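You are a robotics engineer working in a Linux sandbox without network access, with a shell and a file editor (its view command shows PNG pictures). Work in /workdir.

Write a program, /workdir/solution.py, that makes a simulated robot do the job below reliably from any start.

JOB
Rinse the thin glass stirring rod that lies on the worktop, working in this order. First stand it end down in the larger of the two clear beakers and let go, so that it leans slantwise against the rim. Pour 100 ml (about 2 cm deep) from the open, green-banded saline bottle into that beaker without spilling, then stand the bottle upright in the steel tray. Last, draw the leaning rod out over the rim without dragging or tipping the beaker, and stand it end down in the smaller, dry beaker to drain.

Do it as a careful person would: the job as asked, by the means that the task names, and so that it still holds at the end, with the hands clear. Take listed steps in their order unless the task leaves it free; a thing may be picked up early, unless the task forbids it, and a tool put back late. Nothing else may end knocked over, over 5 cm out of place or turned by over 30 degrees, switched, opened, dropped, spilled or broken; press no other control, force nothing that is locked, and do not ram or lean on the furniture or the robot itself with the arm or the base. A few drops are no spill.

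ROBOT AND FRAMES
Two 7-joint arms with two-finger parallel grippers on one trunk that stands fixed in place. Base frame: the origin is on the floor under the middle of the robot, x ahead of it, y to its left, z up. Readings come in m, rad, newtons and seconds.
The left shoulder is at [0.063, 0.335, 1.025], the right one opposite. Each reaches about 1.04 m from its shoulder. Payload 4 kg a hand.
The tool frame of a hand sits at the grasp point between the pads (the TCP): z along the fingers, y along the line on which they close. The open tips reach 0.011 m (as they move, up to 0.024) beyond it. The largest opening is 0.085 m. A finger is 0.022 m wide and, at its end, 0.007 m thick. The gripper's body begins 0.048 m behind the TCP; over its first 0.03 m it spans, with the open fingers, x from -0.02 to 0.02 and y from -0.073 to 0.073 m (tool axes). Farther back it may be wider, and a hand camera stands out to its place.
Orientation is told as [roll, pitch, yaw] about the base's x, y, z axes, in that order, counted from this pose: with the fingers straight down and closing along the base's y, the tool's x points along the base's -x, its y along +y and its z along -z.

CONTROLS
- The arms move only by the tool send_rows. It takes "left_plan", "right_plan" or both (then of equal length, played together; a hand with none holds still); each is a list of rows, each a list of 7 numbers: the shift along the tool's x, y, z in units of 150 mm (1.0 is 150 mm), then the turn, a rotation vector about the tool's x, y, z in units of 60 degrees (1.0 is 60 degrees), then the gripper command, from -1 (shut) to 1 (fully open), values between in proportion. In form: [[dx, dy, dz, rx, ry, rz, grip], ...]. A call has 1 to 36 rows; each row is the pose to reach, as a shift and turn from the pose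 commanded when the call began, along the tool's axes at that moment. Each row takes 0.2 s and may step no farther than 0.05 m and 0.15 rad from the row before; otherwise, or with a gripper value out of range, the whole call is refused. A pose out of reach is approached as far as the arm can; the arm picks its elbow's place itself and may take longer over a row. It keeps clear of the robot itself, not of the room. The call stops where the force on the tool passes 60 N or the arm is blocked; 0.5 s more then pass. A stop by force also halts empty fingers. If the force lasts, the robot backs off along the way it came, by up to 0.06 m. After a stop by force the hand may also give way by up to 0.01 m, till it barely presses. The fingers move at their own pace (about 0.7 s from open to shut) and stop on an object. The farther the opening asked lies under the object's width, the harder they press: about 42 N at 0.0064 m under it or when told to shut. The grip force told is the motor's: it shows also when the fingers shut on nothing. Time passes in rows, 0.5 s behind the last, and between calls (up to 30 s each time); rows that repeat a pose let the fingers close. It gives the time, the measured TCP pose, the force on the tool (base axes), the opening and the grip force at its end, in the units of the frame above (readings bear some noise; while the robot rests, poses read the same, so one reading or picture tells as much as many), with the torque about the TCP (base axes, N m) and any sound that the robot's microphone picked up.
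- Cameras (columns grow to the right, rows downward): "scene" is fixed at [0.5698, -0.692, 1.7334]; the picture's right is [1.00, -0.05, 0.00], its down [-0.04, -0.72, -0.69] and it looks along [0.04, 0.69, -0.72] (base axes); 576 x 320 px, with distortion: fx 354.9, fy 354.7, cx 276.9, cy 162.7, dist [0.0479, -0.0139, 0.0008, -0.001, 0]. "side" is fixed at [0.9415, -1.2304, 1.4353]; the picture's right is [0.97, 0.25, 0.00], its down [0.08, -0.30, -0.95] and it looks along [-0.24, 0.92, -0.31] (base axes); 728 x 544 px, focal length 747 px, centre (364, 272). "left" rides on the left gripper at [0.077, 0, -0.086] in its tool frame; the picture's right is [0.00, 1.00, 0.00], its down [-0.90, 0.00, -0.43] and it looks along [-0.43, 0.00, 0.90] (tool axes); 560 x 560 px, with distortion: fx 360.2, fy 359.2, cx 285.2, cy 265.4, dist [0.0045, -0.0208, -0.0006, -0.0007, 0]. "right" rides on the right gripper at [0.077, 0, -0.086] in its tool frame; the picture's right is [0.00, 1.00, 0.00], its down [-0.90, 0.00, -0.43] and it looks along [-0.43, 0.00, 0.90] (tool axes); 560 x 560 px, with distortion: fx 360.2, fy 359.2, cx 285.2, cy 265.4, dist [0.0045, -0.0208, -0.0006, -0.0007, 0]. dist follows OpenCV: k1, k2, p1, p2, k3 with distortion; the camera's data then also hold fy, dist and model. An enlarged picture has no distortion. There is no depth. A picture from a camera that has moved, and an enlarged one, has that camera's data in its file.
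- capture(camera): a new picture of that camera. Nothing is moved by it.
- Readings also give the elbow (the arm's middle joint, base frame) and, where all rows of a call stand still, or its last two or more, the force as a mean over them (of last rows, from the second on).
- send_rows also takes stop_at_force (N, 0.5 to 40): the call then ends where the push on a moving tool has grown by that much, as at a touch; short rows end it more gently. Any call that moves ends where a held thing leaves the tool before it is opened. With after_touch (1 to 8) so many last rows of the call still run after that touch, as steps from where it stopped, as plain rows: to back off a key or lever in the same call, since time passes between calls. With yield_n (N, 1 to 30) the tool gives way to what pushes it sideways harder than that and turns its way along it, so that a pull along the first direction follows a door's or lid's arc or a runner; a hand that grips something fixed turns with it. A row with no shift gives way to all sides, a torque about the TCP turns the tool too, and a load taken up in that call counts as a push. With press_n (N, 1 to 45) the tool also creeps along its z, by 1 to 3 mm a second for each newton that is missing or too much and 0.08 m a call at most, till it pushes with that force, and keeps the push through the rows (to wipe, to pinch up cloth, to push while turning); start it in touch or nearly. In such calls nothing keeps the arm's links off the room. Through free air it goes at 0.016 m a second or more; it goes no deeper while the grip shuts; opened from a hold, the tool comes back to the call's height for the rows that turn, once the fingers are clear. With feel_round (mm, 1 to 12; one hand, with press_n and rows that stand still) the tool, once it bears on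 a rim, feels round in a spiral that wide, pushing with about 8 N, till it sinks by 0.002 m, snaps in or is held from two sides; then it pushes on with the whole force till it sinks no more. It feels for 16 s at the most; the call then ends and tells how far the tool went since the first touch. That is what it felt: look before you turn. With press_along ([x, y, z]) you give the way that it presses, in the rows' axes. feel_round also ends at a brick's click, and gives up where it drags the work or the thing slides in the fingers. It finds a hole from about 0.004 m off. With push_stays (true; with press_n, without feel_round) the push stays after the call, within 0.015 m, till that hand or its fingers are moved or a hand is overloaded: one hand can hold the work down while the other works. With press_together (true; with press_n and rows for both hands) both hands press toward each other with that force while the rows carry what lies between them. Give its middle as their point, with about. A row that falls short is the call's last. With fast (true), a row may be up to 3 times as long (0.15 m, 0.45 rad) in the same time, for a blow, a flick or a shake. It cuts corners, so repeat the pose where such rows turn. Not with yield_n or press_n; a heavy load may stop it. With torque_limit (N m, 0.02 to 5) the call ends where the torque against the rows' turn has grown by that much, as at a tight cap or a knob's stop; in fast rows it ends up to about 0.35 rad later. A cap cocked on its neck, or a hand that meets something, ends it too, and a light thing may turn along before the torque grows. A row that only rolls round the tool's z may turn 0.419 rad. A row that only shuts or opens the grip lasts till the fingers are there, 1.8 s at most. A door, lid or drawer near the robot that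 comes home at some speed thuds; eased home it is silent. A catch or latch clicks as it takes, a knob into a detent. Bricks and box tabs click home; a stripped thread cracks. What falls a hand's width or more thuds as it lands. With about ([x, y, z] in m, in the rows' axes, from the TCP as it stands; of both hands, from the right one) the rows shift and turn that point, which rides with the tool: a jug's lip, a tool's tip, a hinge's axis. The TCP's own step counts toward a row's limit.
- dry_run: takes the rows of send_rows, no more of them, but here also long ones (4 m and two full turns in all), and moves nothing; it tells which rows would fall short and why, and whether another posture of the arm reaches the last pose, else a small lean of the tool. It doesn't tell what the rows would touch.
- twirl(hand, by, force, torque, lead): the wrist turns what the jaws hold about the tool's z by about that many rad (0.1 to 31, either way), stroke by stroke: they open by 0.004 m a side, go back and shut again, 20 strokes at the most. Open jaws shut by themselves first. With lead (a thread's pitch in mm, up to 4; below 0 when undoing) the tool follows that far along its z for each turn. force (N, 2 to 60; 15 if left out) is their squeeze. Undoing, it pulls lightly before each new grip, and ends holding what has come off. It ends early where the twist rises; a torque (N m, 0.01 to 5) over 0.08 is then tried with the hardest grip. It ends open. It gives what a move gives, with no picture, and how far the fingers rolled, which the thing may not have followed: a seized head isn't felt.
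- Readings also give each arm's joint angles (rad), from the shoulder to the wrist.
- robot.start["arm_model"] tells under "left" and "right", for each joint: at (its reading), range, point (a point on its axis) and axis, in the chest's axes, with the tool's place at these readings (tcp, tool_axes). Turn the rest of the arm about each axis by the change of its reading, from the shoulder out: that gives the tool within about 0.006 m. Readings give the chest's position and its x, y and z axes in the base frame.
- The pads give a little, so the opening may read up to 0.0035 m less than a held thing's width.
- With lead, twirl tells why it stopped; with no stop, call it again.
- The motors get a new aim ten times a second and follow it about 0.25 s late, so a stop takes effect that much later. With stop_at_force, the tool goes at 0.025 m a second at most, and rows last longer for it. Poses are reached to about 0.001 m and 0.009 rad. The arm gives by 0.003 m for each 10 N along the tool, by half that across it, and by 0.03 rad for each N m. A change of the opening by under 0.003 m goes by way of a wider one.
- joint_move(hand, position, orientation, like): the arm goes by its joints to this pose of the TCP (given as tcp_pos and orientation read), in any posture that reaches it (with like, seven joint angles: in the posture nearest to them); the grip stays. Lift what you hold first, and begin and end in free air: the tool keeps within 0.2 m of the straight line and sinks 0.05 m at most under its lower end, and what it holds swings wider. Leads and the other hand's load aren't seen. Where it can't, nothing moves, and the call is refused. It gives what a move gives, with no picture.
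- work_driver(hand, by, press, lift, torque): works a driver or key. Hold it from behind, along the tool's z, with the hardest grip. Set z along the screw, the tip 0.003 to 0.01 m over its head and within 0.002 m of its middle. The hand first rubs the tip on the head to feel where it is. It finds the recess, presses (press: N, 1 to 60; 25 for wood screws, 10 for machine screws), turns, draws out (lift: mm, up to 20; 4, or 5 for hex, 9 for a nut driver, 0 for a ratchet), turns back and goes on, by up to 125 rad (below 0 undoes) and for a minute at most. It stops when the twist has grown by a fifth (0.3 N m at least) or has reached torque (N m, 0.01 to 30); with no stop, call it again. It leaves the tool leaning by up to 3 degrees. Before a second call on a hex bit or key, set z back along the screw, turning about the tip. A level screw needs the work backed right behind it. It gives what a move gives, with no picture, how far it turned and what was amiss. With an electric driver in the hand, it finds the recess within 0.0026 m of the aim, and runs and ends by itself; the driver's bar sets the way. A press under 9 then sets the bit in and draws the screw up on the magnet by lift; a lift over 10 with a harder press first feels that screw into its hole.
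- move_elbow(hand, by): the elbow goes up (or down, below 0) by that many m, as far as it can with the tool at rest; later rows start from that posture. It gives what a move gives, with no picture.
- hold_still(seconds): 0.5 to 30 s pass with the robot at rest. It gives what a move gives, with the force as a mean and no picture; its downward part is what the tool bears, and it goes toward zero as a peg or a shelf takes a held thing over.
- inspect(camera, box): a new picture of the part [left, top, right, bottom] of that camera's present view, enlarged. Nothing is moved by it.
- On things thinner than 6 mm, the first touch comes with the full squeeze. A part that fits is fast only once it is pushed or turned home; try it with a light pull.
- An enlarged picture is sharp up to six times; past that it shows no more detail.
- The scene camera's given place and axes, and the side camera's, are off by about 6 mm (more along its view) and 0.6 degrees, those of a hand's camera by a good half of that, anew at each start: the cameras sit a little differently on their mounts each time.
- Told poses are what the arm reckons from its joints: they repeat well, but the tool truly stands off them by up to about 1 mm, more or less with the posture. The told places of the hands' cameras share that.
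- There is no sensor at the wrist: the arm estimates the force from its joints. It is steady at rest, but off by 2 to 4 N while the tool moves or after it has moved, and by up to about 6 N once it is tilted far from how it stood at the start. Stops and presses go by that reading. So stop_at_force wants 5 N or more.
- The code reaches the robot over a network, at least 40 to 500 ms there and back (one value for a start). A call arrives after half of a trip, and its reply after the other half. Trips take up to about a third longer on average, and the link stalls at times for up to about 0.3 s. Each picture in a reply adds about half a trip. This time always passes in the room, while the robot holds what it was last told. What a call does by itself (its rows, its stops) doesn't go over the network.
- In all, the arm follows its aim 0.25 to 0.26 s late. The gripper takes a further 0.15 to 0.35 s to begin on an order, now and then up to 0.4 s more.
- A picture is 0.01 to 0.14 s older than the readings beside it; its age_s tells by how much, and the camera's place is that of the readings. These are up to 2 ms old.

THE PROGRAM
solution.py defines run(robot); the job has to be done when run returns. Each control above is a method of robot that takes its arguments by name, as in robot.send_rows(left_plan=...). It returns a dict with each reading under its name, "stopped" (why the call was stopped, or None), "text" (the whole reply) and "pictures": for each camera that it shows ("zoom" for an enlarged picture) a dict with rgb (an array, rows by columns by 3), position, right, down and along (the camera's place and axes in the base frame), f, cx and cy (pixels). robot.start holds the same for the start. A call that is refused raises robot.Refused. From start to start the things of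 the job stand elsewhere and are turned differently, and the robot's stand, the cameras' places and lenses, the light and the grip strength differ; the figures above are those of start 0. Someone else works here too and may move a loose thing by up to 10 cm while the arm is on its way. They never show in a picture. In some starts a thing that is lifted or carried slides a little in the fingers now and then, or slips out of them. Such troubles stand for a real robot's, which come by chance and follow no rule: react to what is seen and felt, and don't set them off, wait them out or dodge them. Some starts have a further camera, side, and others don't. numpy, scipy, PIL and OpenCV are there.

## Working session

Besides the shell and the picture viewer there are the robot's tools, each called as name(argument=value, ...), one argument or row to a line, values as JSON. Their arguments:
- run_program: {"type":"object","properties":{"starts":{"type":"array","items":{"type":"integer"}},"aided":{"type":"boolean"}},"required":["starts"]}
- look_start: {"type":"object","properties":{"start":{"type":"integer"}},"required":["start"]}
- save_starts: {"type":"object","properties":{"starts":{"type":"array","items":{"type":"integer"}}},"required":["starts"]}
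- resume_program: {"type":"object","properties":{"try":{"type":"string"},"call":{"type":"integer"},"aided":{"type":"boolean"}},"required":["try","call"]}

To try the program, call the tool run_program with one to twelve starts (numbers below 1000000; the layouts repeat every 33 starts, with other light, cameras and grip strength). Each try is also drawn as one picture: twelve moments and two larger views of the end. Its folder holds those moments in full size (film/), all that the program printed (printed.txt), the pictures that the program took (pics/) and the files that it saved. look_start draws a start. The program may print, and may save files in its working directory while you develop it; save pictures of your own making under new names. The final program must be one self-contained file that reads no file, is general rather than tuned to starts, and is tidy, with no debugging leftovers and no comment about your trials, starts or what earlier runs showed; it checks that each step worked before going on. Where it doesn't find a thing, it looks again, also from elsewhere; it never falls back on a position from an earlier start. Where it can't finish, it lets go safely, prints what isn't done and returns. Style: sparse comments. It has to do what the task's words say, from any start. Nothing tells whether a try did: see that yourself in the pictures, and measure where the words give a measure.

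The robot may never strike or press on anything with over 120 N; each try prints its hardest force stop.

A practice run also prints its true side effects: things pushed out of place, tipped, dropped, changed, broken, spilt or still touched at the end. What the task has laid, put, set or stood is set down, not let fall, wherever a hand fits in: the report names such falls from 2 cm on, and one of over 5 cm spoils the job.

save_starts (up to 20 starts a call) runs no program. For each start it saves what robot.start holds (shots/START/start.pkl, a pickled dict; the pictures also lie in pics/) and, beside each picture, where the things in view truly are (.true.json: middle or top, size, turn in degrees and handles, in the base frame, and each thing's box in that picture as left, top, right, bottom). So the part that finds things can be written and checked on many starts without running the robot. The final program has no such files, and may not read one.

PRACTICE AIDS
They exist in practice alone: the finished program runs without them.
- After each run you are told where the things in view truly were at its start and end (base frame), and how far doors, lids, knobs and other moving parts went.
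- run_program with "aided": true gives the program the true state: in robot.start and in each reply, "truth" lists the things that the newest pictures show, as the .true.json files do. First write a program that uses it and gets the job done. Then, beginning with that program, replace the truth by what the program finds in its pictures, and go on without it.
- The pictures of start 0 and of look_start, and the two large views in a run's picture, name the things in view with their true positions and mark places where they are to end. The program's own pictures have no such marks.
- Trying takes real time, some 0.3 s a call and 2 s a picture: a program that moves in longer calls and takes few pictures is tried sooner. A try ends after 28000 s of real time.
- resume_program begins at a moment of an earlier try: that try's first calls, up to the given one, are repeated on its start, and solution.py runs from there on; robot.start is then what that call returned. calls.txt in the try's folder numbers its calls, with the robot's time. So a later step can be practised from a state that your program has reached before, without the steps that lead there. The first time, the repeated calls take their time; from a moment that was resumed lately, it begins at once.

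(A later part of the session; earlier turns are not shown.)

View /workdir/runs/024_start20027/film.png

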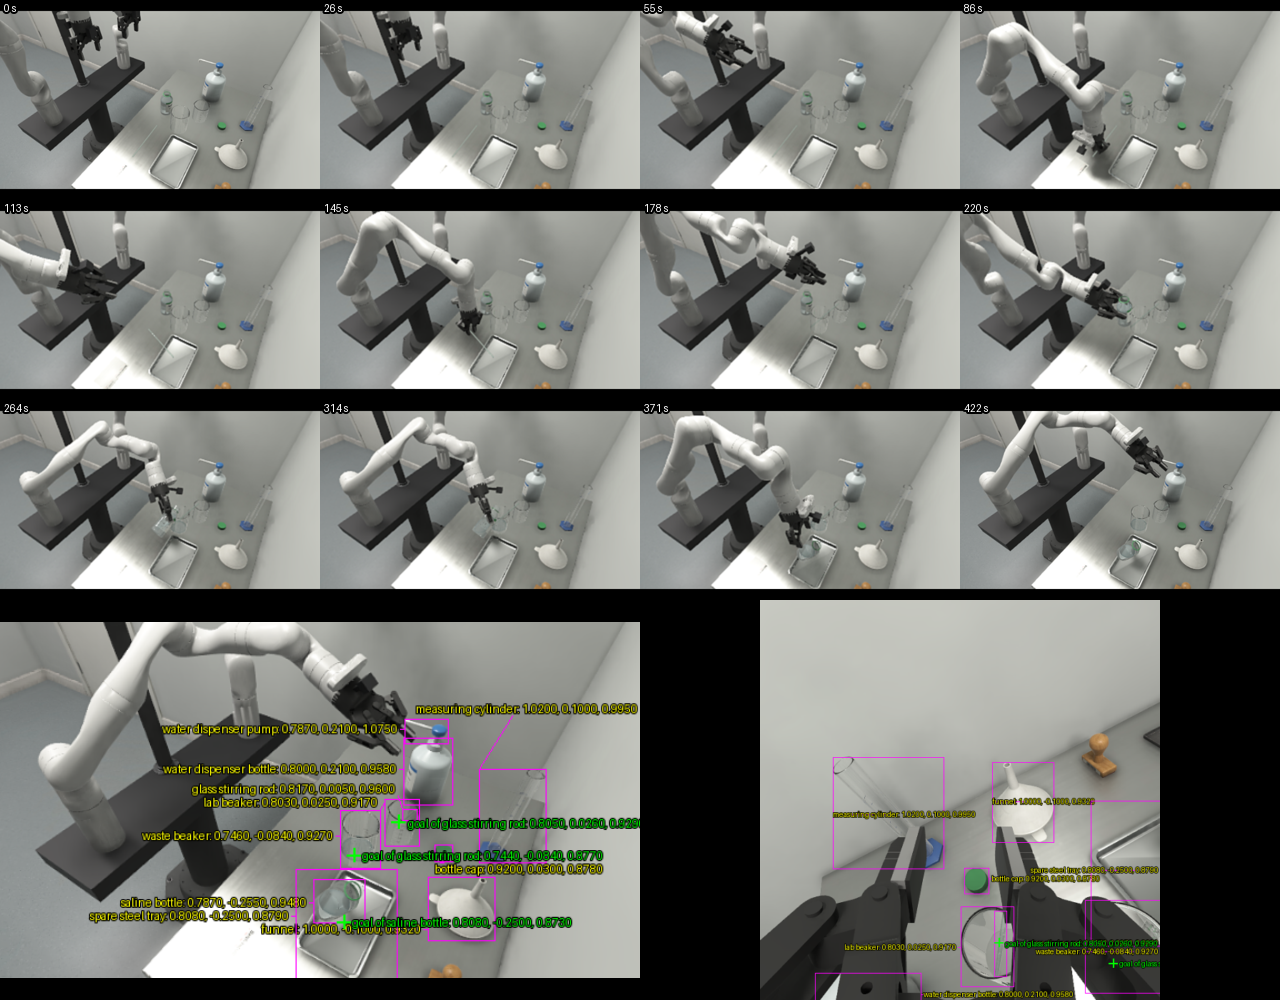

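```bash
cd /workdir && cat src/c_xfit.py && cat runs/024_start20027/calls.txt | sed -n 95,190p | cut -c1-150
```

```text
# ---------------------------------------------------------------- things in space

def combinations(*ranges):
    return np.array(list(product(*ranges)), float)


def climb(score, start, steps, rounds=4):
    """Pattern search for the parameters that score best; `score` takes a batch of them."""
    moves = combinations(*[(0, -1, 1)] * len(start))
    for halvings in np.repeat(range(rounds), 3):
        trials = start + moves * steps / 2 ** halvings
        start = trials[np.argmax(score(trials))]
    return start


def soften(strength, contrast):
    return np.nan_to_num(strength / (np.abs(strength) + contrast))


def stick_ridges(view, ends, fractions, channel):
    """Ridge strength along thin sticks [count, 2, 3], and how squarely each point is seen."""
    along = ends[:, 1:] - ends[:, :1]
    points = ends[:, :1] + fractions[:, None] * along
    across = np.cross(unit(along), unit(points - view.pose[:3, 3]))
    side = 0.009 * unit(across)
    return ridge(*view.sample(channel, np.array([points, points - side, points + side]), 0.002)), norm(across)


def rod_scores(views, ends):
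    """Fit of rods to each view; the tint has to run along the rod and stop at its ends."""
    fractions = np.arange(-0.07, 1.08, 0.02)
    inward = np.minimum(fractions, 1 - fractions)
    weights = (inward > 0) + np.sign(inward) * (inward < 0.08)
    scores = []
    for view in views:
        strength, squareness = stick_ridges(view, ends, fractions, "green")
        scores.append(soften(strength * (strength < 25), 3) * squareness ** 0.5 @ weights / weights.sum())
    return np.array(scores)


def fit_rod(views, candidates, costs=0.0):
    """The best of the candidate rods [count, 2, 3], refined, and its score in each view."""
    scores = np.concatenate([rod_scores(views, part).clip(0.1).sum(0)
                             for part in np.array_split(candidates, len(candidates) // 1000 + 1)])
    rod = rod_between(*candidates[np.argmax(scores - costs)])

    def ends(x):
        return apply(rod, x[:, [[0, 1, 4], [2, 3, 4]]] + np.outer([0, ROD_LENGTH], UP))

    best = ends(climb(lambda x: rod_scores(views, ends(x)).clip(0.1).sum(0) - 1000 * (x ** 2).sum(1),
                      np.zeros(5), 0.003)[None])
    return rod_between(*best[0]), rod_scores(views, best)[:, 0]


def lying_candidates(sighting, before):
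    """Rods that look like the sighting, flat or propped up on something low, and how unlikely each is."""
    slides, *rises = combinations(np.arange(-0.09, 0.091, 0.003), *[(0, 0.02, 0.035)] * 2).T
    rises, halves = np.transpose(rises)[..., None], np.array([[-0.5], [0.5]]) * ROD_LENGTH
    ends = sighting.place + ROD_RADIUS * UP + (slides[:, None, None] + halves) * heading(sighting.yaw)
    rays = sighting.view.pose[:3, 3] - ends
    ends = ends + rises * rays / rays[..., 2:]
    ends = ends.mean(1, keepdims=True) + halves * unit(np.diff(ends, axis=1))
    moved = 0 if before is None else norm((ends - rod_ends(before)).mean(1))
    return ends, 0.1 * rises.any((1, 2)) + np.minimum(3 * moved, 0.08)


def leaning_candidates(foot, beaker):
    azimuth, skew = combinations(range(0, 360, 3), range(-40, 41, 10)).T
    inner = beaker.radius - BEAKER_WALL - ROD_RADIUS
    low = foot - inner * heading(azimuth + skew) + (BEAKER_FLOOR + ROD_RADIUS) * UP
    along = unit(foot + inner * heading(azimuth) + beaker.height * UP - low)
    return np.stack([low - ROD_RADIUS * along, low + (ROD_LENGTH - ROD_RADIUS) * along], 1)


def slipped(held, slips):
    """The held pose after slips (along its axis, across it, sideways, pivot between the pads)."""
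    along, across = held[:3, 2], np.cross(Y, held[:3, 2])
    poses = np.tile(held, (len(slips), 1, 1))
    poses[:, :3, 3] += slips[:, :3] @ [along, across, Y]
    poses[:, :3] = turn(slips[:, 3:] * Y) @ poses[:, :3]
    return poses


def fit_held_rod(views, tool, held):
    """The rod's pose in the hand; the hand's own view shows only where its top is."""
    own, *others = views
    askance = np.array([min(2.5 * abs(unit(view.pose[:3, 3] - tool[:3, 3]) @ tool[:3, 1]), 1) for view in others])
    fractions = np.linspace(0.97, 1.03, 12)

    def score(slips):
        ends = rod_ends(tool @ slipped(held, slips))
        strength, squareness = stick_ridges(own, ends, fractions, "green")
        top = 0.02 * (soften(strength, 3) * squareness ** 2) @ np.sign(1 - fractions)
        doubt = (np.maximum(-5 * slips[:, 0], 15 * slips[:, 0]) + 2000 * norm(slips[:, 1:3]) ** 2
                 + np.minimum(0.3 * np.abs(slips[:, 3]), 0.12))
        return top + askance @ (rod_scores(others, ends) - 0.04).clip(0) - doubt

    slips = combinations([0], (-0.003, 0, 0.003), (-0.003, 0, 0.003), np.radians(np.arange(-84, 85)))
    slips = slips[np.argmax(score(slips))] + np.outer(np.arange(-0.024, 0.001, 0.002), [1, 0, 0, 0])
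    best = climb(score, slips[np.argmax(score(slips))], np.array([0.002, 0.002, 0.002, 0.01]))[None]
    seen = askance * rod_scores(others, rod_ends(tool @ slipped(held, best)))[:, 0]
    needed = 0.15 + min(0.6 * abs(best[0, 3]), 0.13)
    return slipped(held, best * [1, 1, 0, 1])[0] if seen.max() > needed else None


def fit_held_bottle(view, tool, held):
    """The bottle's pose in the hand, from its collar in the hand's own picture."""
    circles = np.multiply.outer(COLLAR_RADIUS + np.array([0, -0.005, 0.005]), ring(1)[0]) + COLLAR_HEIGHT * UP

    def score(slips):
        points = np.array([apply(tool @ slipped(held, slips), circle) for circle in circles])
        return soften(ridge(*view.sample("green", points, 0.001)), 25).mean(1) - 0.05 * np.abs(slips[:, 3])

    slips = combinations(np.arange(-0.04, 0.02, 0.003), np.arange(-0.02, 0.021, 0.002), (-0.001, 0.001),
                         np.radians(np.arange(-30, 31, 10)))
    best = climb(score, slips[np.argmax(score(slips))], np.array([0.002, 0.002, 0.001, 0.035]))[None]
    return slipped(held, best)[0] if score(best)[0] > 0.3 else None


def liquid_scores(view, foot, depths):
    """Fit of a tinted surface at each depth in the large beaker, where the rim does not hide it."""
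    beaker, eye, outward = BEAKERS["large"], view.pose[:3, 3] - foot, heading(np.arange(0, 360, 3))
    edge = (BORE_RADIUS + 0.001) * outward + np.multiply.outer(BEAKER_FLOOR + depths, UP)[:, None]
    inside, outside = view.sample("blue", np.array([foot + edge + d * outward for d in (-0.0025, 0.0025)]), 0.001)
    at_rim = edge + (eye - edge) * (beaker.height - edge[..., 2:]) / (eye - edge)[..., 2:]
    weights = np.abs(outward @ eye) * np.clip(np.abs(norm(at_rim[..., :2]) - beaker.radius) / 0.002 - 1, 0.02, 1)
    return np.average(soften(inside - outside, 4), 1, weights)


def find_pumps(views, middle, reach):
    """Obstacles for tall pump bottles, which are told by their blue heads and white nozzles."""
    heights = np.arange(0.17, 0.27, 0.008)
    grid = level_grid(middle, (reach / 0.008).astype(int), 0.008)[:, :, None] + np.outer(heights, UP)
    blue = np.array([view.sample("blue", grid, 0.002) for view in views])
    solid = (blue > 35).sum(0) >= np.maximum(np.isfinite(blue).sum(0) - 1, 4)
    labels, count = ndimage.label(solid, np.ones((3, 3, 3)))
    obstacles = []
    for label in range(1, count + 1):
        head = grid[labels == label].mean(0)
        nozzles = head - 0.006 * UP + np.multiply.outer([0, 0.085], heading(np.arange(0, 360, 4))).swapaxes(0, 1)
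        darkness = sum(soften(stick_ridges(view, nozzles, np.linspace(0.3, 0.85, 12), "dark")[0], 0.1).mean(1)
                       for view in views)
        foot, height = np.r_[head[:2], middle[2]], head[2] - middle[2]
        obstacles += [cylinder(foot, 0.05, height - 0.04), cylinder(foot, 0.022, height + 0.015),
                      capsule(*nozzles[np.argmin(darkness)], 0.018)]
    return obstacles


95 224.9 s send_rows
96 229.5 s send_rows
97 229.8 s capture
98 230.3 s inspect
99 230.8 s inspect
100 232.9 s capture
101 241.0 s send_rows
102 246.8 s hold_still
103 249.1 s send_rows
104 252.9 s hold_still
105 253.2 s capture
106 253.8 s inspect
107 254.3 s inspect
108 255.0 s capture
109 255.5 s inspect
110 256.0 s inspect
111 257.8 s capture
112 263.8 s send_rows
113 269.5 s send_rows
114 275.3 s hold_still
115 277.7 s send_rows
116 281.6 s hold_still
117 281.9 s capture
118 282.4 s inspect
119 282.9 s inspect
120 283.6 s capture
121 284.1 s inspect
122 284.6 s inspect
123 286.9 s capture
124 292.1 s send_rows
125 297.0 s send_rows
126 302.8 s hold_still
127 305.4 s send_rows
128 309.2 s hold_still
129 309.6 s capture
130 310.1 s inspect
131 310.6 s inspect
132 311.2 s capture
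133 311.7 s inspect
134 312.2 s inspect
135 313.9 s capture
136 320.5 s send_rows
137 326.7 s send_rows
138 332.6 s hold_still
139 334.6 s send_rows
140 338.4 s hold_still
141 338.8 s capture
142 339.3 s inspect
143 339.8 s inspect
144 344.7 s send_rows
145 345.1 s capture
146 345.6 s inspect
147 346.1 s inspect
148 351.2 s send_rows
149 351.5 s capture
150 352.2 s capture
151 352.8 s inspect
152 353.3 s inspect
153 357.6 s send_rows
154 357.9 s capture
155 358.7 s capture
156 359.1 s inspect
157 359.7 s inspect
158 362.2 s send_rows
159 363.4 s send_rows
160 367.5 s send_rows
161 369.6 s send_rows
162 371.4 s send_rows
163 371.7 s capture
164 372.2 s inspect
165 372.8 s inspect
166 376.9 s send_rows
167 381.9 s joint_move
168 383.5 s send_rows
169 383.8 s capture
170 384.3 s inspect
171 384.9 s inspect
172 388.1 s send_rows
173 388.4 s capture
174 388.9 s inspect
175 389.4 s inspect
176 393.2 s send_rows
177 395.3 s send_rows
178 398.8 s send_rows
179 399.1 s capture
180 399.6 s inspect
181 400.1 s inspect
182 405.6 s send_rows
183 405.9 s capture
184 406.4 s inspect
185 407.0 s inspect
186 407.7 s capture
187 408.2 s inspect
188 408.7 s inspect
189 410.9 s send_rows
190 413.7 s send_rows
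```

```bash
cd /workdir && python - <<'E'
from PIL import Image
import glob,os
d='runs/024_start20027/pics/'
fs=['087_right','095_right','096_zoom','097_zoom','099_right','106_right','107_right','108_zoom','109_zoom','112_right','114_zoom','115_zoom']
def sheet(fs,out,cols=4,s=400):
    rows=(len(fs)+cols-1)//cols
    S=Image.new('RGB',(cols*s,rows*s))
    from PIL import ImageDraw
    for i,f in enumerate(fs):
        im=Image.open(d+f+'.png').convert('RGB'); im.thumbnail((s,s)); ImageDraw.Draw(im).text((2,2),f,fill=(255,0,0))
        S.paste(im,((i%cols)*s,(i//cols)*s))
    S.save(out)
sheet(fs,'v/a.png')
sheet(['173_right','174_zoom','175_zoom','178_right','183_right','185_zoom','186_zoom','193_right','194_zoom','195_zoom','200_zoom','227_zoom'],'v/b.png')
E
```

```text
(no output)
```

View /workdir/v/a.png

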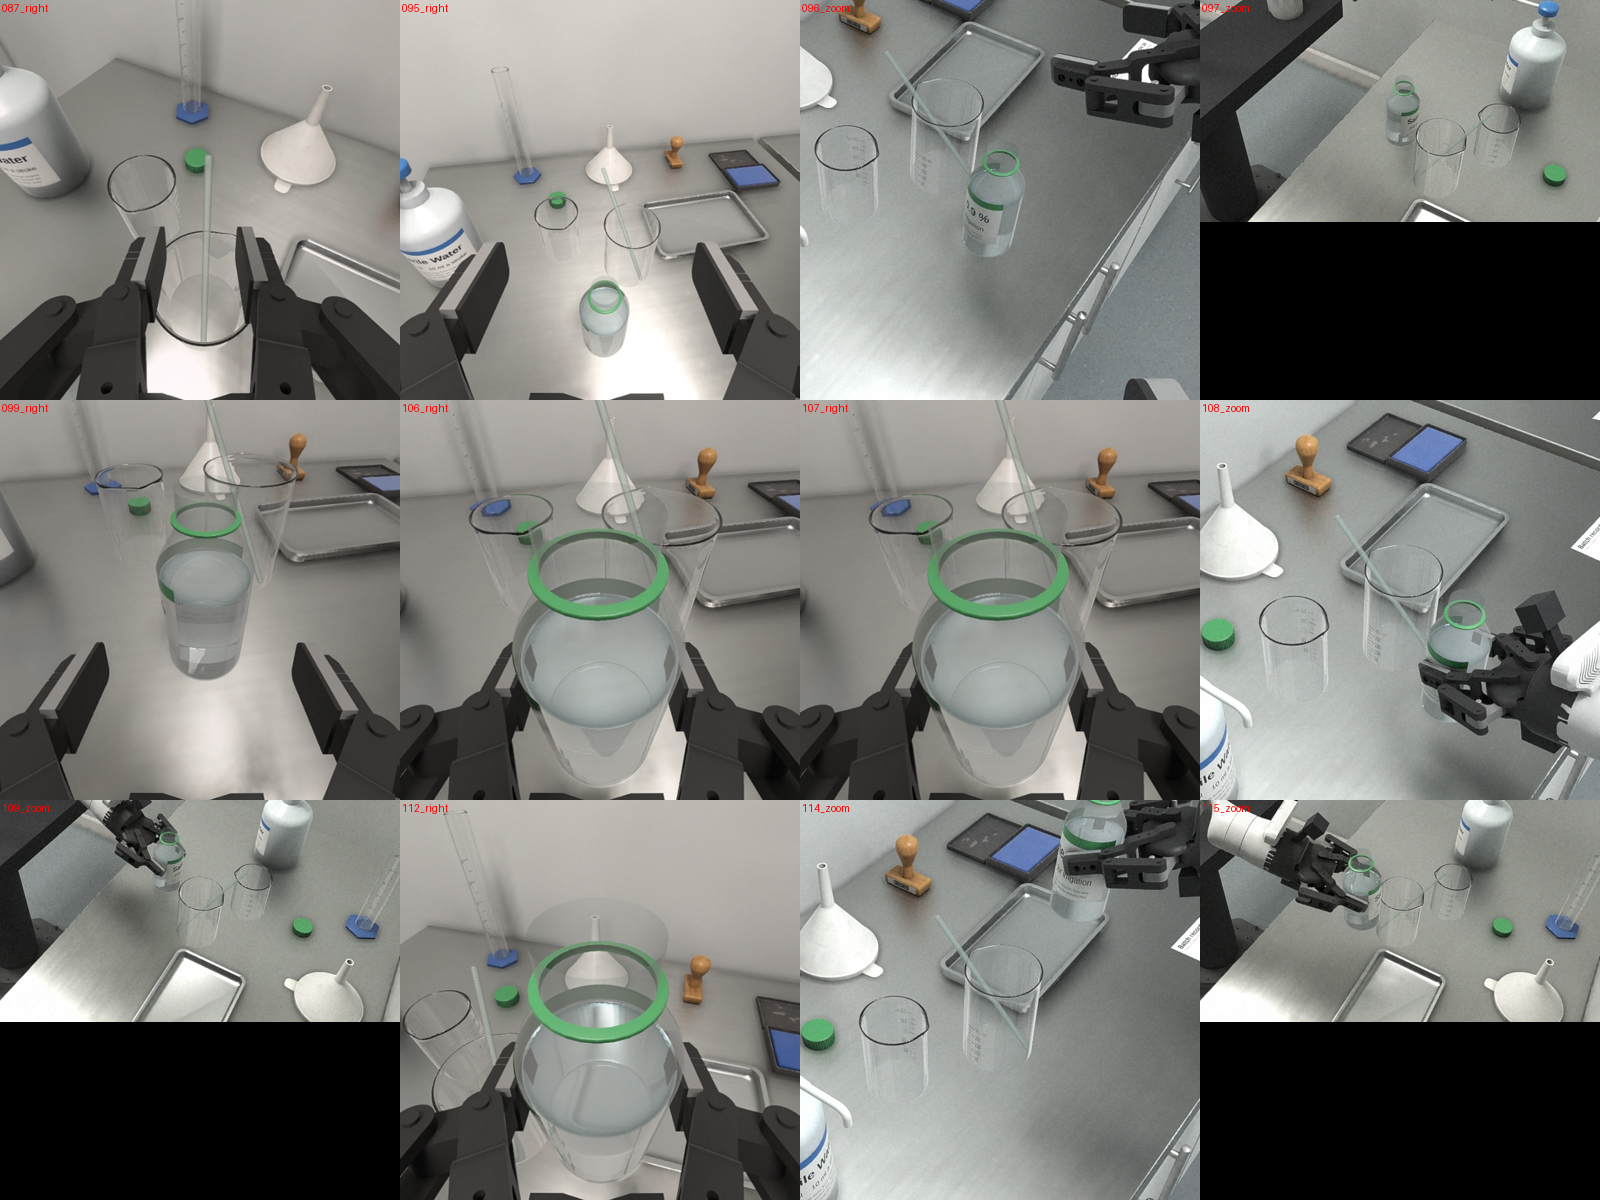

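View /workdir/v/b.png

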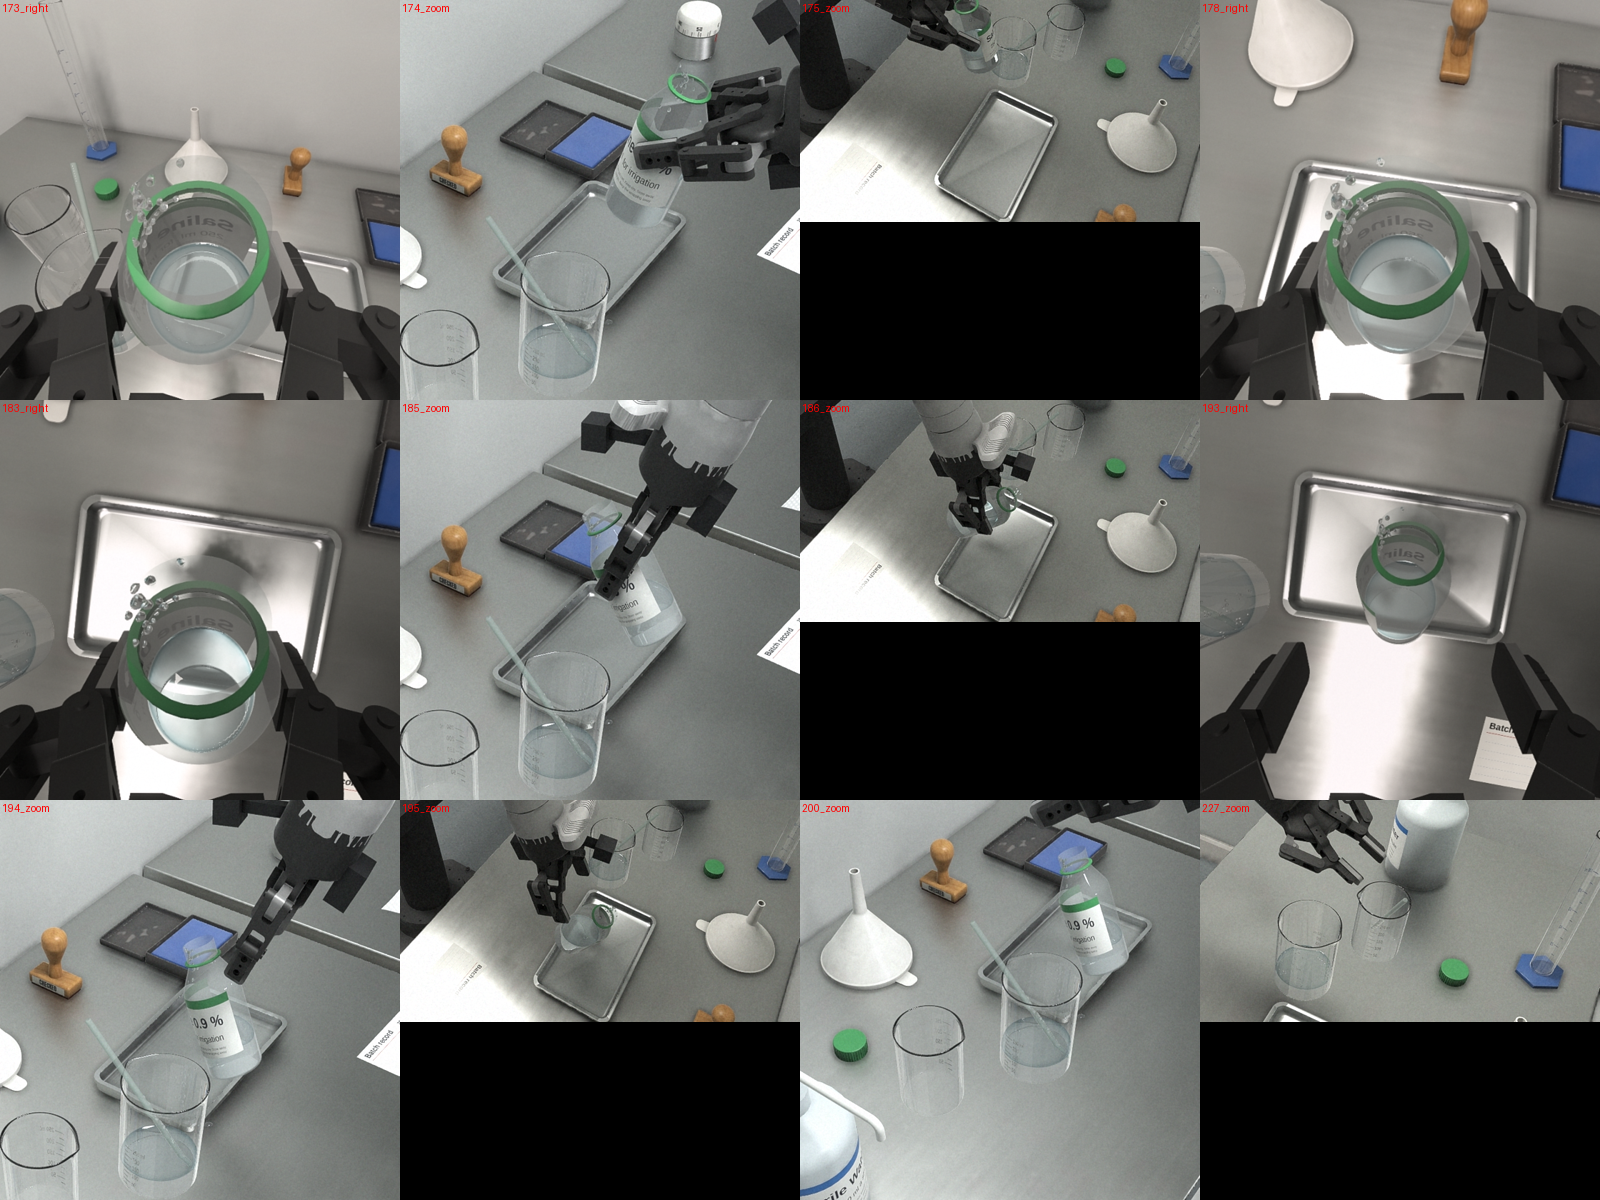

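```bash
cd /workdir && cat rep.py && cat src/a_base.py && cat src/c_view.py
```

```text
import glob,cv2,json,pickle,sys,numpy as np
import solution as S
np.set_printoptions(precision=3,suppress=True)
def pic(f):
    p=json.load(open(f[:-3]+'json')); p['rgb']=cv2.imread(f)[:,:,::-1]; return p
class R:
    Refused=KeyError
    def __init__(s,d):
        s.start=pickle.load(open(sorted(glob.glob('shots/*/start.pkl'))[0],'rb'))
        s.start['pictures']['scene']=pic(d+'/pics/000_scene.png')
def load(d):
    J=S.Job(R(d))
    fs=[f for f in sorted(glob.glob(d+'/pics/*.png')) if '/000_' not in f]
    it=iter(fs)
    def take(cam,points=None):
        f=next(it); J.last=f; return S.View(cam,pic(f),J.tweaks)
    J.take=take
    S.Arm.swing=lambda *a,**k:None
    J.survey()
    return J
if __name__=='__main__':
    d='runs/019_start20015'
    J=load(d)
    print({n:S.place_of(v) for n,v in J.things.items() if n!='clutter'})
    def views(n): return [S.View(c,pic(glob.glob(f'{d}/pics/{n+i:03d}_*.png')[0]),J.tweaks) for i,c in enumerate(('right','left','scene'))]
    ims=[]
    for n in (49,56,62,69,74):
        vs=views(n)
        for name in ('large','small','bottle','tray'): J.follow(vs,name)
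        pl=J.spot_rod(vs,['worktop','large','small'] if n<60 else ['worktop'])
        P=S.Planner(J.worker,J.things,J.table,[np.array([.44,.44,1.5])])
        picks=P.rod_picks()
        print(n,pl,S.rod_ends(J.things['rod']).ravel(),len(picks),[round(o.cost,1) for o in picks[:4]],'tray',J.things['tray'][:3,3])
        for v,i in zip(vs[:2],(0,1)):
            im=cv2.imread(glob.glob(f'{d}/pics/{n+i:03d}_*.png')[0])
            for u in v.project(S.rod_ends(J.things['rod'])): cv2.circle(im,tuple(int(x) for x in u),6,(0,0,255),1)
            if n in (49,62,74): ims.append(im)
    cv2.imwrite('v/a.png',np.vstack([np.hstack(ims[0::2]),np.hstack(ims[1::2])]))
"""Rinse a glass rod: lean it in the large beaker, pour saline, park the bottle, drain the rod."""
from collections import namedtuple
from contextlib import closing, suppress
from functools import cache
from itertools import product

import cv2
import numpy as np
from scipy import ndimage
from scipy.optimize import least_squares
from scipy.spatial.transform import Rotation

Beaker = namedtuple("Beaker", "radius height")
BEAKERS = {"large": Beaker(0.0405, 0.1140), "small": Beaker(0.0345, 0.0940)}
BEAKER_WALL, BEAKER_FLOOR, BORE_RADIUS = 0.0025, 0.003, 0.039
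ROD_LENGTH, ROD_RADIUS = 0.200, 0.003
BOTTLE_HEIGHT, BOTTLE_RADIUS, NECK_RADIUS = 0.143, 0.030, 0.016
BOTTLE_PROFILE = [0, 0.098, 0.127, BOTTLE_HEIGHT], [BOTTLE_RADIUS] * 2 + [NECK_RADIUS] * 2
COLLAR_HEIGHT, COLLAR_RADIUS = 0.127, 0.0174
TRAY_HALF, TRAY_HEIGHT, TRAY_FLOOR = np.array([0.105, 0.065]), 0.018, 0.003
BOTTLE_ML, DOSE_ML = 250.0, 100.0
TITLES = {"large": "large beaker", "small": "small beaker", "bottle": "bottle", "tray": "tray", "rod": "rod"}

FULL_OPENING, TIP_REACH = 0.085, 0.024
ROD_GRIP_INSET, BOTTLE_GRIP_HEIGHT = 0.028, 0.072
TRAVEL_HEIGHT = 0.31
AREA_MIDDLE, AREA_REACH = np.array([0.76, 0.0]), np.array([0.32, 0.52])
X, Y, UP = np.eye(3)


class Trouble(Exception):
    """A step did not work out."""


class Unseen(Trouble):
    """No picture showed what was looked for."""


class PoorGrip(Trouble):
    """The step cannot be done with the thing held as it is."""


# ---------------------------------------------------------------- geometry

def norm(v):
    return np.linalg.norm(v, axis=-1)


def unit(v):
    return v / norm(v)[..., None]


def heading(degrees):
    a = np.radians(degrees)
    return np.stack([np.cos(a), np.sin(a), np.zeros_like(a)], -1)


def turn(vector):
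    vector = np.asarray(vector, float)
    return Rotation.from_rotvec(vector.reshape(-1, 3)).as_matrix().reshape(vector.shape + (3,))


def turn_vector(matrix):
    return Rotation.from_matrix(matrix.reshape(-1, 3, 3)).as_rotvec().reshape(matrix.shape[:-1])


def angle_between(a, b):
    return np.degrees(np.arccos(np.clip(unit(a) @ unit(b), -1, 1)))


def frame(axes, origin):
    pose = np.eye(4)
    pose[:3, :3], pose[:3, 3] = axes, origin
    return pose


def axes_from(z, x_hint):
    y = unit(np.cross(z, x_hint))
    return np.column_stack([np.cross(y, z), y, z])


def aim(azimuth, dip, roll=0):
    """Tool axes with the fingers toward the azimuth, dipped, and the camera on top."""
    dip, ahead = np.radians(dip), heading(azimuth)
    axes = axes_from(np.cos(dip) * ahead - np.sin(dip) * UP, np.sin(dip) * ahead + np.cos(dip) * UP)
    return axes @ turn(np.radians(roll) * UP)


def shifted(pose, by):
    return frame(pose[:3, :3], pose[:3, 3] + by)


def backed(pose, distance):
    return shifted(pose, -distance * pose[:3, 2])


def raised_to(pose, z):
    return shifted(pose, max(z - pose[2, 3], 0) * UP)


def apply(pose, points):
    return points @ np.swapaxes(pose[..., :3, :3], -1, -2) + pose[..., None, :3, 3]


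def difference(a, b):
    """Shift and turn from pose a to pose b, along the axes of a."""
    relative = np.linalg.inv(a) @ b
    return relative[..., :3, 3], turn_vector(relative[..., :3, :3])


def densify(paths, step, angle):
    """Subdivide key poses [..., keys, 4, 4] into short straight steps."""
    paths = np.asarray(paths)
    out = [paths[..., 0, :, :]]
    for k in range(paths.shape[-3] - 1):
        a = paths[..., k, :, :]
        shift, spin = difference(a, paths[..., k + 1, :, :])
        count = int(max(norm(shift).max() / step, norm(spin).max() / angle)) + 1
        for t in np.arange(1, count + 1) / count:
            part = np.zeros_like(a)
            part[..., :3, :3], part[..., :3, 3], part[..., 3, 3] = turn(spin * t), shift * t, 1
            out.append(a @ part)
    return np.stack(out, -3)


# ---------------------------------------------------------------- shapes

def hand_balls(opening):
    """The gripper and wrist as balls (x, y, z, radius) in the tool frame."""
    half, tip = opening / 2, TIP_REACH - 0.013 * (opening / FULL_OPENING) ** 2
    balls = [(0, 0, -0.075, 0.027), (-0.033, 0, -0.09, 0.026), (-0.033, 0, -0.11, 0.026),
             (0.083, 0, -0.097, 0.025), (0, 0, -0.31, 0.06)]
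    balls += [(0, 0, -z, 0.047) for z in (0.125, 0.16, 0.2, 0.24, 0.275)]
    for s in (-1, 1):
        balls += [(x, s * (half + r - 0.001), tip - z, r)
                  for x in (-0.006, 0.006) for z, r in ((0.005, 0.005), (0.018, 0.007))]
        balls += [(0, s * (half + 0.011), tip - 0.05, 0.021),
                  (0, s * (0.028 + 0.55 * half), -0.06, 0.024),
                  (0, s * 0.045, -0.085, 0.025), (0.06, s * 0.025, -0.14, 0.028)]
    return np.array(balls)


def rod_balls(rod):
    """A rod's pose has its origin at the foot and z toward the top."""
    along = np.linspace(0, ROD_LENGTH, 11)
    return np.c_[apply(rod, np.outer(along, UP)), np.full(len(along), ROD_RADIUS)]


def bottle_balls(bottle):
    """A bottle's pose has its origin under the base and z toward the mouth."""
    balls = np.array([(0, 0, z, 0.032) for z in (0.03, 0.05, 0.07, 0.09)] + [(0, 0, 0.13, 0.021)]
                     + [(*(0.022 * heading(a))[:2], 0.008, 0.012) for a in range(0, 360, 45)])
    return np.c_[apply(bottle, balls[:, :3]), balls[:, 3]]


def box_distance(*excess):
    excess = np.stack(np.broadcast_arrays(*excess), -1)
    return norm(np.maximum(excess, 0)) + np.minimum(excess.max(-1), 0)


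def cylinder(foot, radius, height):
    """Obstacles are functions that give the signed distance of points."""
    return lambda p: box_distance(norm(p[..., :2] - foot[:2]) - radius,
                                  np.abs(p[..., 2] - foot[2] - height / 2) - height / 2)


def beyond_tray(tray, points):
    """Level distance from the tray's edge; below zero inside."""
    excess = np.abs((points - tray[:3, 3]) @ tray[:3, :2]) - TRAY_HALF
    return box_distance(excess[..., 0], excess[..., 1])


def tray_walls(tray):
    top = tray[2, 3] + TRAY_HEIGHT
    return lambda p: box_distance(np.abs(beyond_tray(tray, p) + 0.004) - 0.006, p[..., 2] - top)


def capsule(a, b, radius):
    def distance(p):
        t = np.clip((p - a) @ (b - a) / ((b - a) @ (b - a)), 0, 1)
        return norm(p - a - t[..., None] * (b - a)) - radius
    return distance


def clearance(poses, balls, obstacles):
    """Smallest gap along each path [..., steps, 4, 4] of balls that ride on the tool."""
    centres = apply(poses.astype(np.float32), balls[:, :3].astype(np.float32))
    return np.min([(o(centres) - balls[:, 3]).min((-1, -2)) for o in obstacles], 0)


def gap_cost(gap, least=0.004, ample=0.035):
    return np.where(gap < least, np.inf, 4 * np.clip((ample - gap) / (ample - least), 0, 1) ** 2)


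# ---------------------------------------------------------------- pictures

class View:
    """One picture; `tweaks` holds the mounting error of each camera as far as it is known."""

    def __init__(self, camera, picture, tweaks):
        self.camera, self.tweaks = camera, tweaks
        self.told = frame(np.transpose([picture[k] for k in ("right", "down", "along")]), picture["position"])
        self.focal = np.array([picture["f"], picture.get("fy", picture["f"])])
        self.centre = np.array([picture["cx"], picture["cy"]])
        self.distortion = picture.get("dist", np.zeros(5))
        self.size = np.array(picture["rgb"].shape[1::-1])
        rgb = picture["rgb"].astype(np.float32) + 1
        grey = rgb.mean(-1)
        gain = np.median((grey[..., None] / rgb)[(grey > 50) & (grey < 235) | (grey == grey.max())], 0)
        red, green, blue = np.minimum(rgb * gain, 256 * gain.min()).transpose(2, 0, 1)
        self.channels = {"dark": -np.log(grey + 20), "green": green - (red + blue) / 2, "blue": blue - red}

    @property
    def pose(self):
        tweak = self.tweaks[self.camera]
        return self.told @ frame(turn(tweak[3:]), tweak[:3])

    def project(self, points, pose=None):
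        pose = self.pose if pose is None else pose
        local = (points - pose[:3, 3]) @ pose[:3, :3]
        depth = np.maximum(local[..., 2], norm(local[..., :2]) / 1.5)
        x, y = local[..., 0] / depth, local[..., 1] / depth
        k1, k2, p1, p2, k3 = self.distortion
        r = x * x + y * y
        stretch = 1 + r * (k1 + r * (k2 + r * k3)) + 2 * (p1 * y + p2 * x)
        return np.stack([x * stretch + p2 * r, y * stretch + p1 * r], -1) * self.focal + self.centre

    def pixel_size(self, points):
        return np.maximum((points - self.told[:3, 3]) @ self.told[:3, 2], 0.02) / self.focal[0]

    def sample(self, channel, points, blur):
        """The channel at the points, smoothed over `blur` metres; NaN outside the picture."""
        sigma = np.clip(blur / np.median(self.pixel_size(points.reshape(-1, 3)[::7])), 0.3, 6)
        image = cv2.GaussianBlur(self.channels[channel], (0, 0), sigma)
        places = np.moveaxis(self.project(points)[..., ::-1] - 0.5, -1, 0)
        return ndimage.map_coordinates(image, places, order=1, cval=np.nan)
```

```bash
cd /workdir && cat src/e_bench.py
```

```text
# ---------------------------------------------------------------- keeping track of the worktop

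STATIONS = [((0.54, 0.0, 1.38), 35), ((0.58, 0.36, 1.32), -35), ((0.42, 0.2, 1.33), 0)]
PERCH = (0.44, 0.44, 1.5), 0


def around(points, margins):
    return (np.reshape(points, (-1, 1, 3)) + combinations(*[(-1, 1)] * 3) * margins).reshape(-1, 3)


def place_of(thing):
    return thing[:3, 3] if thing.ndim == 2 else thing


def steepness(sighting):
    return unit(sighting.view.pose[:3, 3] - sighting.place)[2]


def consensus(sightings):
    """Place, yaw and weight of the sightings together; clear views from above count most."""
    weights = [(s.score * steepness(s)) ** 4 for s in sightings]
    place, yaw = (np.average(values, 0, weights) for values in zip(*((s.place, s.yaw) for s in sightings)))
    return place, yaw, sum(weights)


class Bench:
    """Where the things are. One arm works while the other watches from a perch."""

    def __init__(self, robot):
        readings = dict(robot.start)
        self.worker, self.watcher = Arm(robot, "right", readings), Arm(robot, "left", readings)
        self.tweaks = {camera: np.zeros(6) for camera in ("left", "right", "scene")}
        self.lenses = {camera: View(camera, readings["pictures"][camera], self.tweaks) for camera in self.tweaks}
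        self.mounts = {arm.name: np.linalg.inv(arm.pose) @ self.lenses[arm.name].told
                       for arm in (self.worker, self.watcher)}
        self.things, self.weights = {}, {}
        self.table = self.watched = None
        self.fixed_cameras, self.surveys = [], 0

    def take(self, camera, points=None):
        """A new picture, enlarged on the points if there are any."""
        if points is not None:
            lens = self.lenses[camera]
            poses = {arm.name: arm.pose @ self.mounts[arm.name] for arm in (self.worker, self.watcher)}
            pixels = np.clip(lens.project(points, poses.get(camera)), 0, lens.size)
            half = np.maximum(np.ptp(pixels, axis=0), lens.size / 8) / 2
            middle = np.clip((pixels.min(0) + pixels.max(0)) / 2, half, lens.size - half)
            if (2 * half / lens.size).max() < 0.85:
                box = np.r_[middle - half, middle + half].astype(int).tolist()
                reply = self.worker.call("inspect", camera=camera, box=box)
                return View(camera, reply["pictures"]["zoom"], self.tweaks)
        return View(camera, self.worker.call("capture", camera=camera)["pictures"][camera], self.tweaks)

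    def station_pose(self, arm, station, target=None):
        place, roll = np.multiply(station[0], [1, arm.side, 1]), np.radians(station[1]) * arm.side
        along = unit((np.array([0.72, 0.06 * arm.side, 0.85]) if target is None else target) - place)
        camera = frame(axes_from(along, np.cross(along, UP)) @ turn(roll * UP), place)
        return camera @ np.linalg.inv(self.mounts[arm.name])

    def perch(self, arm):
        pose = self.station_pose(arm, PERCH)
        if norm(difference(arm.pose, pose)[0]) > 0.01:
            arm.swing(pose)

    def survey(self):
        """Look from several stations, calibrate the cameras and find everything."""
        views, attempt = [], self.surveys
        self.surveys += 1
        if attempt:
            self.perch(self.worker)
        for arm in (self.watcher, self.worker):
            target = np.array([0.75, 0.2 * arm.side * (-1) ** attempt, 0.85]) if attempt else None
            for station in STATIONS:
                arm.swing(self.station_pose(arm, station, target))
                views.append(self.take(arm.name))
            if arm is self.watcher:
                self.perch(arm)
                views.append(self.take(arm.name))
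        middle = np.r_[AREA_MIDDLE, worktop_height(views, AREA_MIDDLE, AREA_REACH)]

        def search(name, slack):
            sightings = [s for s in sight(views, OUTLINES[name], middle, AREA_REACH, slack) if s.score > 0.42]
            if len(sightings) < 3:
                raise Trouble(f"the {TITLES[name]} was not found")
            return sightings

        marks = {name: search(name, 0.012) for name in (*BEAKERS, "bottle", "rod")}
        self.add_scene_marks(marks)
        feet = calibrate(marks, self.tweaks)
        self.table = middle[2] = feet.pop("rod")[2]
        self.things.update(feet)
        self.weights.update({name: consensus(marks[name])[2] for name in feet})
        self.record("tray", search("tray", 0.004))
        farthest = max(place_of(self.things[name])[0] for name in (*feet, "tray"))
        self.things["clutter"] = find_pumps(views, middle, AREA_REACH)
        self.things["clutter"].append(lambda p: max(farthest + 0.08, 0.97) - p[..., 0])
        if not self.spot_rod(views, ["worktop"]):
            raise Trouble("the rod was not found")

    def add_scene_marks(self, marks):
        """Add what the scene camera sees; it is trusted later only if it can be calibrated."""
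        feet = {name: consensus(sightings)[0] for name, sightings in marks.items()}
        for names, margin in ((list(BEAKERS), 0.07), (["bottle"], 0.08), (["rod"], 0.12)):
            tops = np.array([feet[name] + OUTLINES[name].height * UP for name in names])
            view = self.take("scene", around(tops, [margin, margin, 0.02]))
            for name in names:
                marks[name] += [s for s in sight([view], OUTLINES[name], feet[name], 0.03, 0.002) if s.score > 0.4]
        count = sum(sightings[-1].view.camera == "scene" for sightings in marks.values())
        self.fixed_cameras = ["scene"] if count >= 2 else []

    def record(self, name, sightings):
        place, yaw, self.weights[name] = consensus(sightings)
        self.things[name] = frame(turn(np.radians(yaw) * UP), place) if name == "tray" else place

    def follow(self, views, name):
        """Look for the thing at and round its last place; tells whether it was seen."""
        old = place_of(self.things[name])
        here, best = ([s for s in sight(views, OUTLINES[name], old, reach, 0.003) if s.score > faint]
                      for reach, faint in ((0.002, 0.28), (0.13, 0.4)))
        support, rival = (sum(s.score ** 2 for s in sightings) for sightings in (here, best))
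        if rival > max(0.3, 1.3 * support):
            here = best
        if here:
            place, _, weight = consensus(here)
            leeway = (0.012 if name == "tray" else 0.004) / max(map(steepness, here))
            if norm(place - old) > leeway or weight > self.weights[name]:
                self.record(name, here)
        return bool(here)

    def looks(self, points):
        """Pictures of the points, again and again, with the watcher at ever other stations."""
        try:
            for station in [None] + STATIONS[::-1]:
                if station:
                    pose = self.station_pose(self.watcher, station, points.mean(0))
                    way = densify([self.watcher.pose, pose], 0.03, 0.25)
                    if clearance(way, hand_balls(FULL_OPENING), self.worker.as_obstacles()) < 0.06:
                        continue
                    self.watcher.swing(pose)
                yield [self.take(self.worker.name)] + [self.take(camera, points)
                                                       for camera in [self.watcher.name] + self.fixed_cameras]
        finally:
            self.perch(self.watcher)

    def look(self, points, check, failure):
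        """Look until the check makes something of the pictures; gives what it found."""
        self.watched = points.mean(0)
        with closing(self.looks(points)) as looks:
            for views in looks:
                found = check(views)
                if found is not None and found is not False:
                    return found
        raise Unseen(failure)

    def spot_rod(self, views, places):
        """Find the rod in one of the places (worktop or a beaker's name); gives that place."""
        fits = []
        for place in places:
            if place in BEAKERS:
                rod, scores = fit_rod(views, leaning_candidates(self.things[place], BEAKERS[place]))
            else:
                sightings = sight(views, OUTLINES["rod"], np.r_[AREA_MIDDLE, self.table], AREA_REACH, 0.004)
                best = max(sightings, key=lambda s: s.score)
                rod, scores = fit_rod(views, *lying_candidates(best, self.things.get("rod")))
                ends = rod_ends(rod)
                over_tray = beyond_tray(self.things["tray"], np.linspace(*ends)).min() < 0
                if not over_tray or ends[:, 2].max() < self.table + 0.01:
                    rod = rod_between(*np.c_[ends[:, :2], [self.table + ROD_RADIUS] * 2])
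            fits.append(((scores - 0.1).clip(0), place, rod))
        scores, place, rod = max(fits, key=lambda fit: fit[0].sum())
        if scores.sum() < 0.22:
            return None
        weight = scores.sum() - scores.max()  # one view alone gives no depth
        if (place not in BEAKERS or weight >= self.weights["rod"]
                or norm(rod_ends(rod) - rod_ends(self.things["rod"])).max() > 0.008):
            self.things["rod"], self.weights["rod"] = rod, weight
        return place

    def volume(self, views):
        """Millilitres in the large beaker, from the liquid's surface and the rim in the same views."""
        depths = np.arange(0, 0.055, 0.0002)
        rims = sight(views, OUTLINES["large"], self.things["large"], 0.002, 0.003)
        scores = [liquid_scores(s.view, s.place, depths) for s in rims if s.score > 0.35]
        sharp = [s for s in scores if s.max() > 0.25 and np.ptp(depths[s > 0.8 * s.max()]) < 0.012]
        return depths[np.argmax(sum(sharp))] * np.pi * BORE_RADIUS ** 2 * 1e6 if sharp else None
```

save_starts(
  starts=[20027,20029,20019,20022,20030],
)

```text
shots/20027: start.pkl, pics/000_scene.true.json, pics/000_right.true.json, pics/000_left.true.json, pics/000_side.true.json
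shots/20029: start.pkl, pics/000_scene.true.json, pics/000_right.true.json, pics/000_left.true.json, pics/000_side.true.json
shots/20019: start.pkl, pics/000_scene.true.json, pics/000_right.true.json, pics/000_left.true.json, pics/000_side.true.json
shots/20022: start.pkl, pics/000_scene.true.json, pics/000_right.true.json, pics/000_left.true.json, pics/000_side.true.json
shots/20030: start.pkl, pics/000_scene.true.json, pics/000_right.true.json, pics/000_left.true.json, pics/000_side.true.json
```

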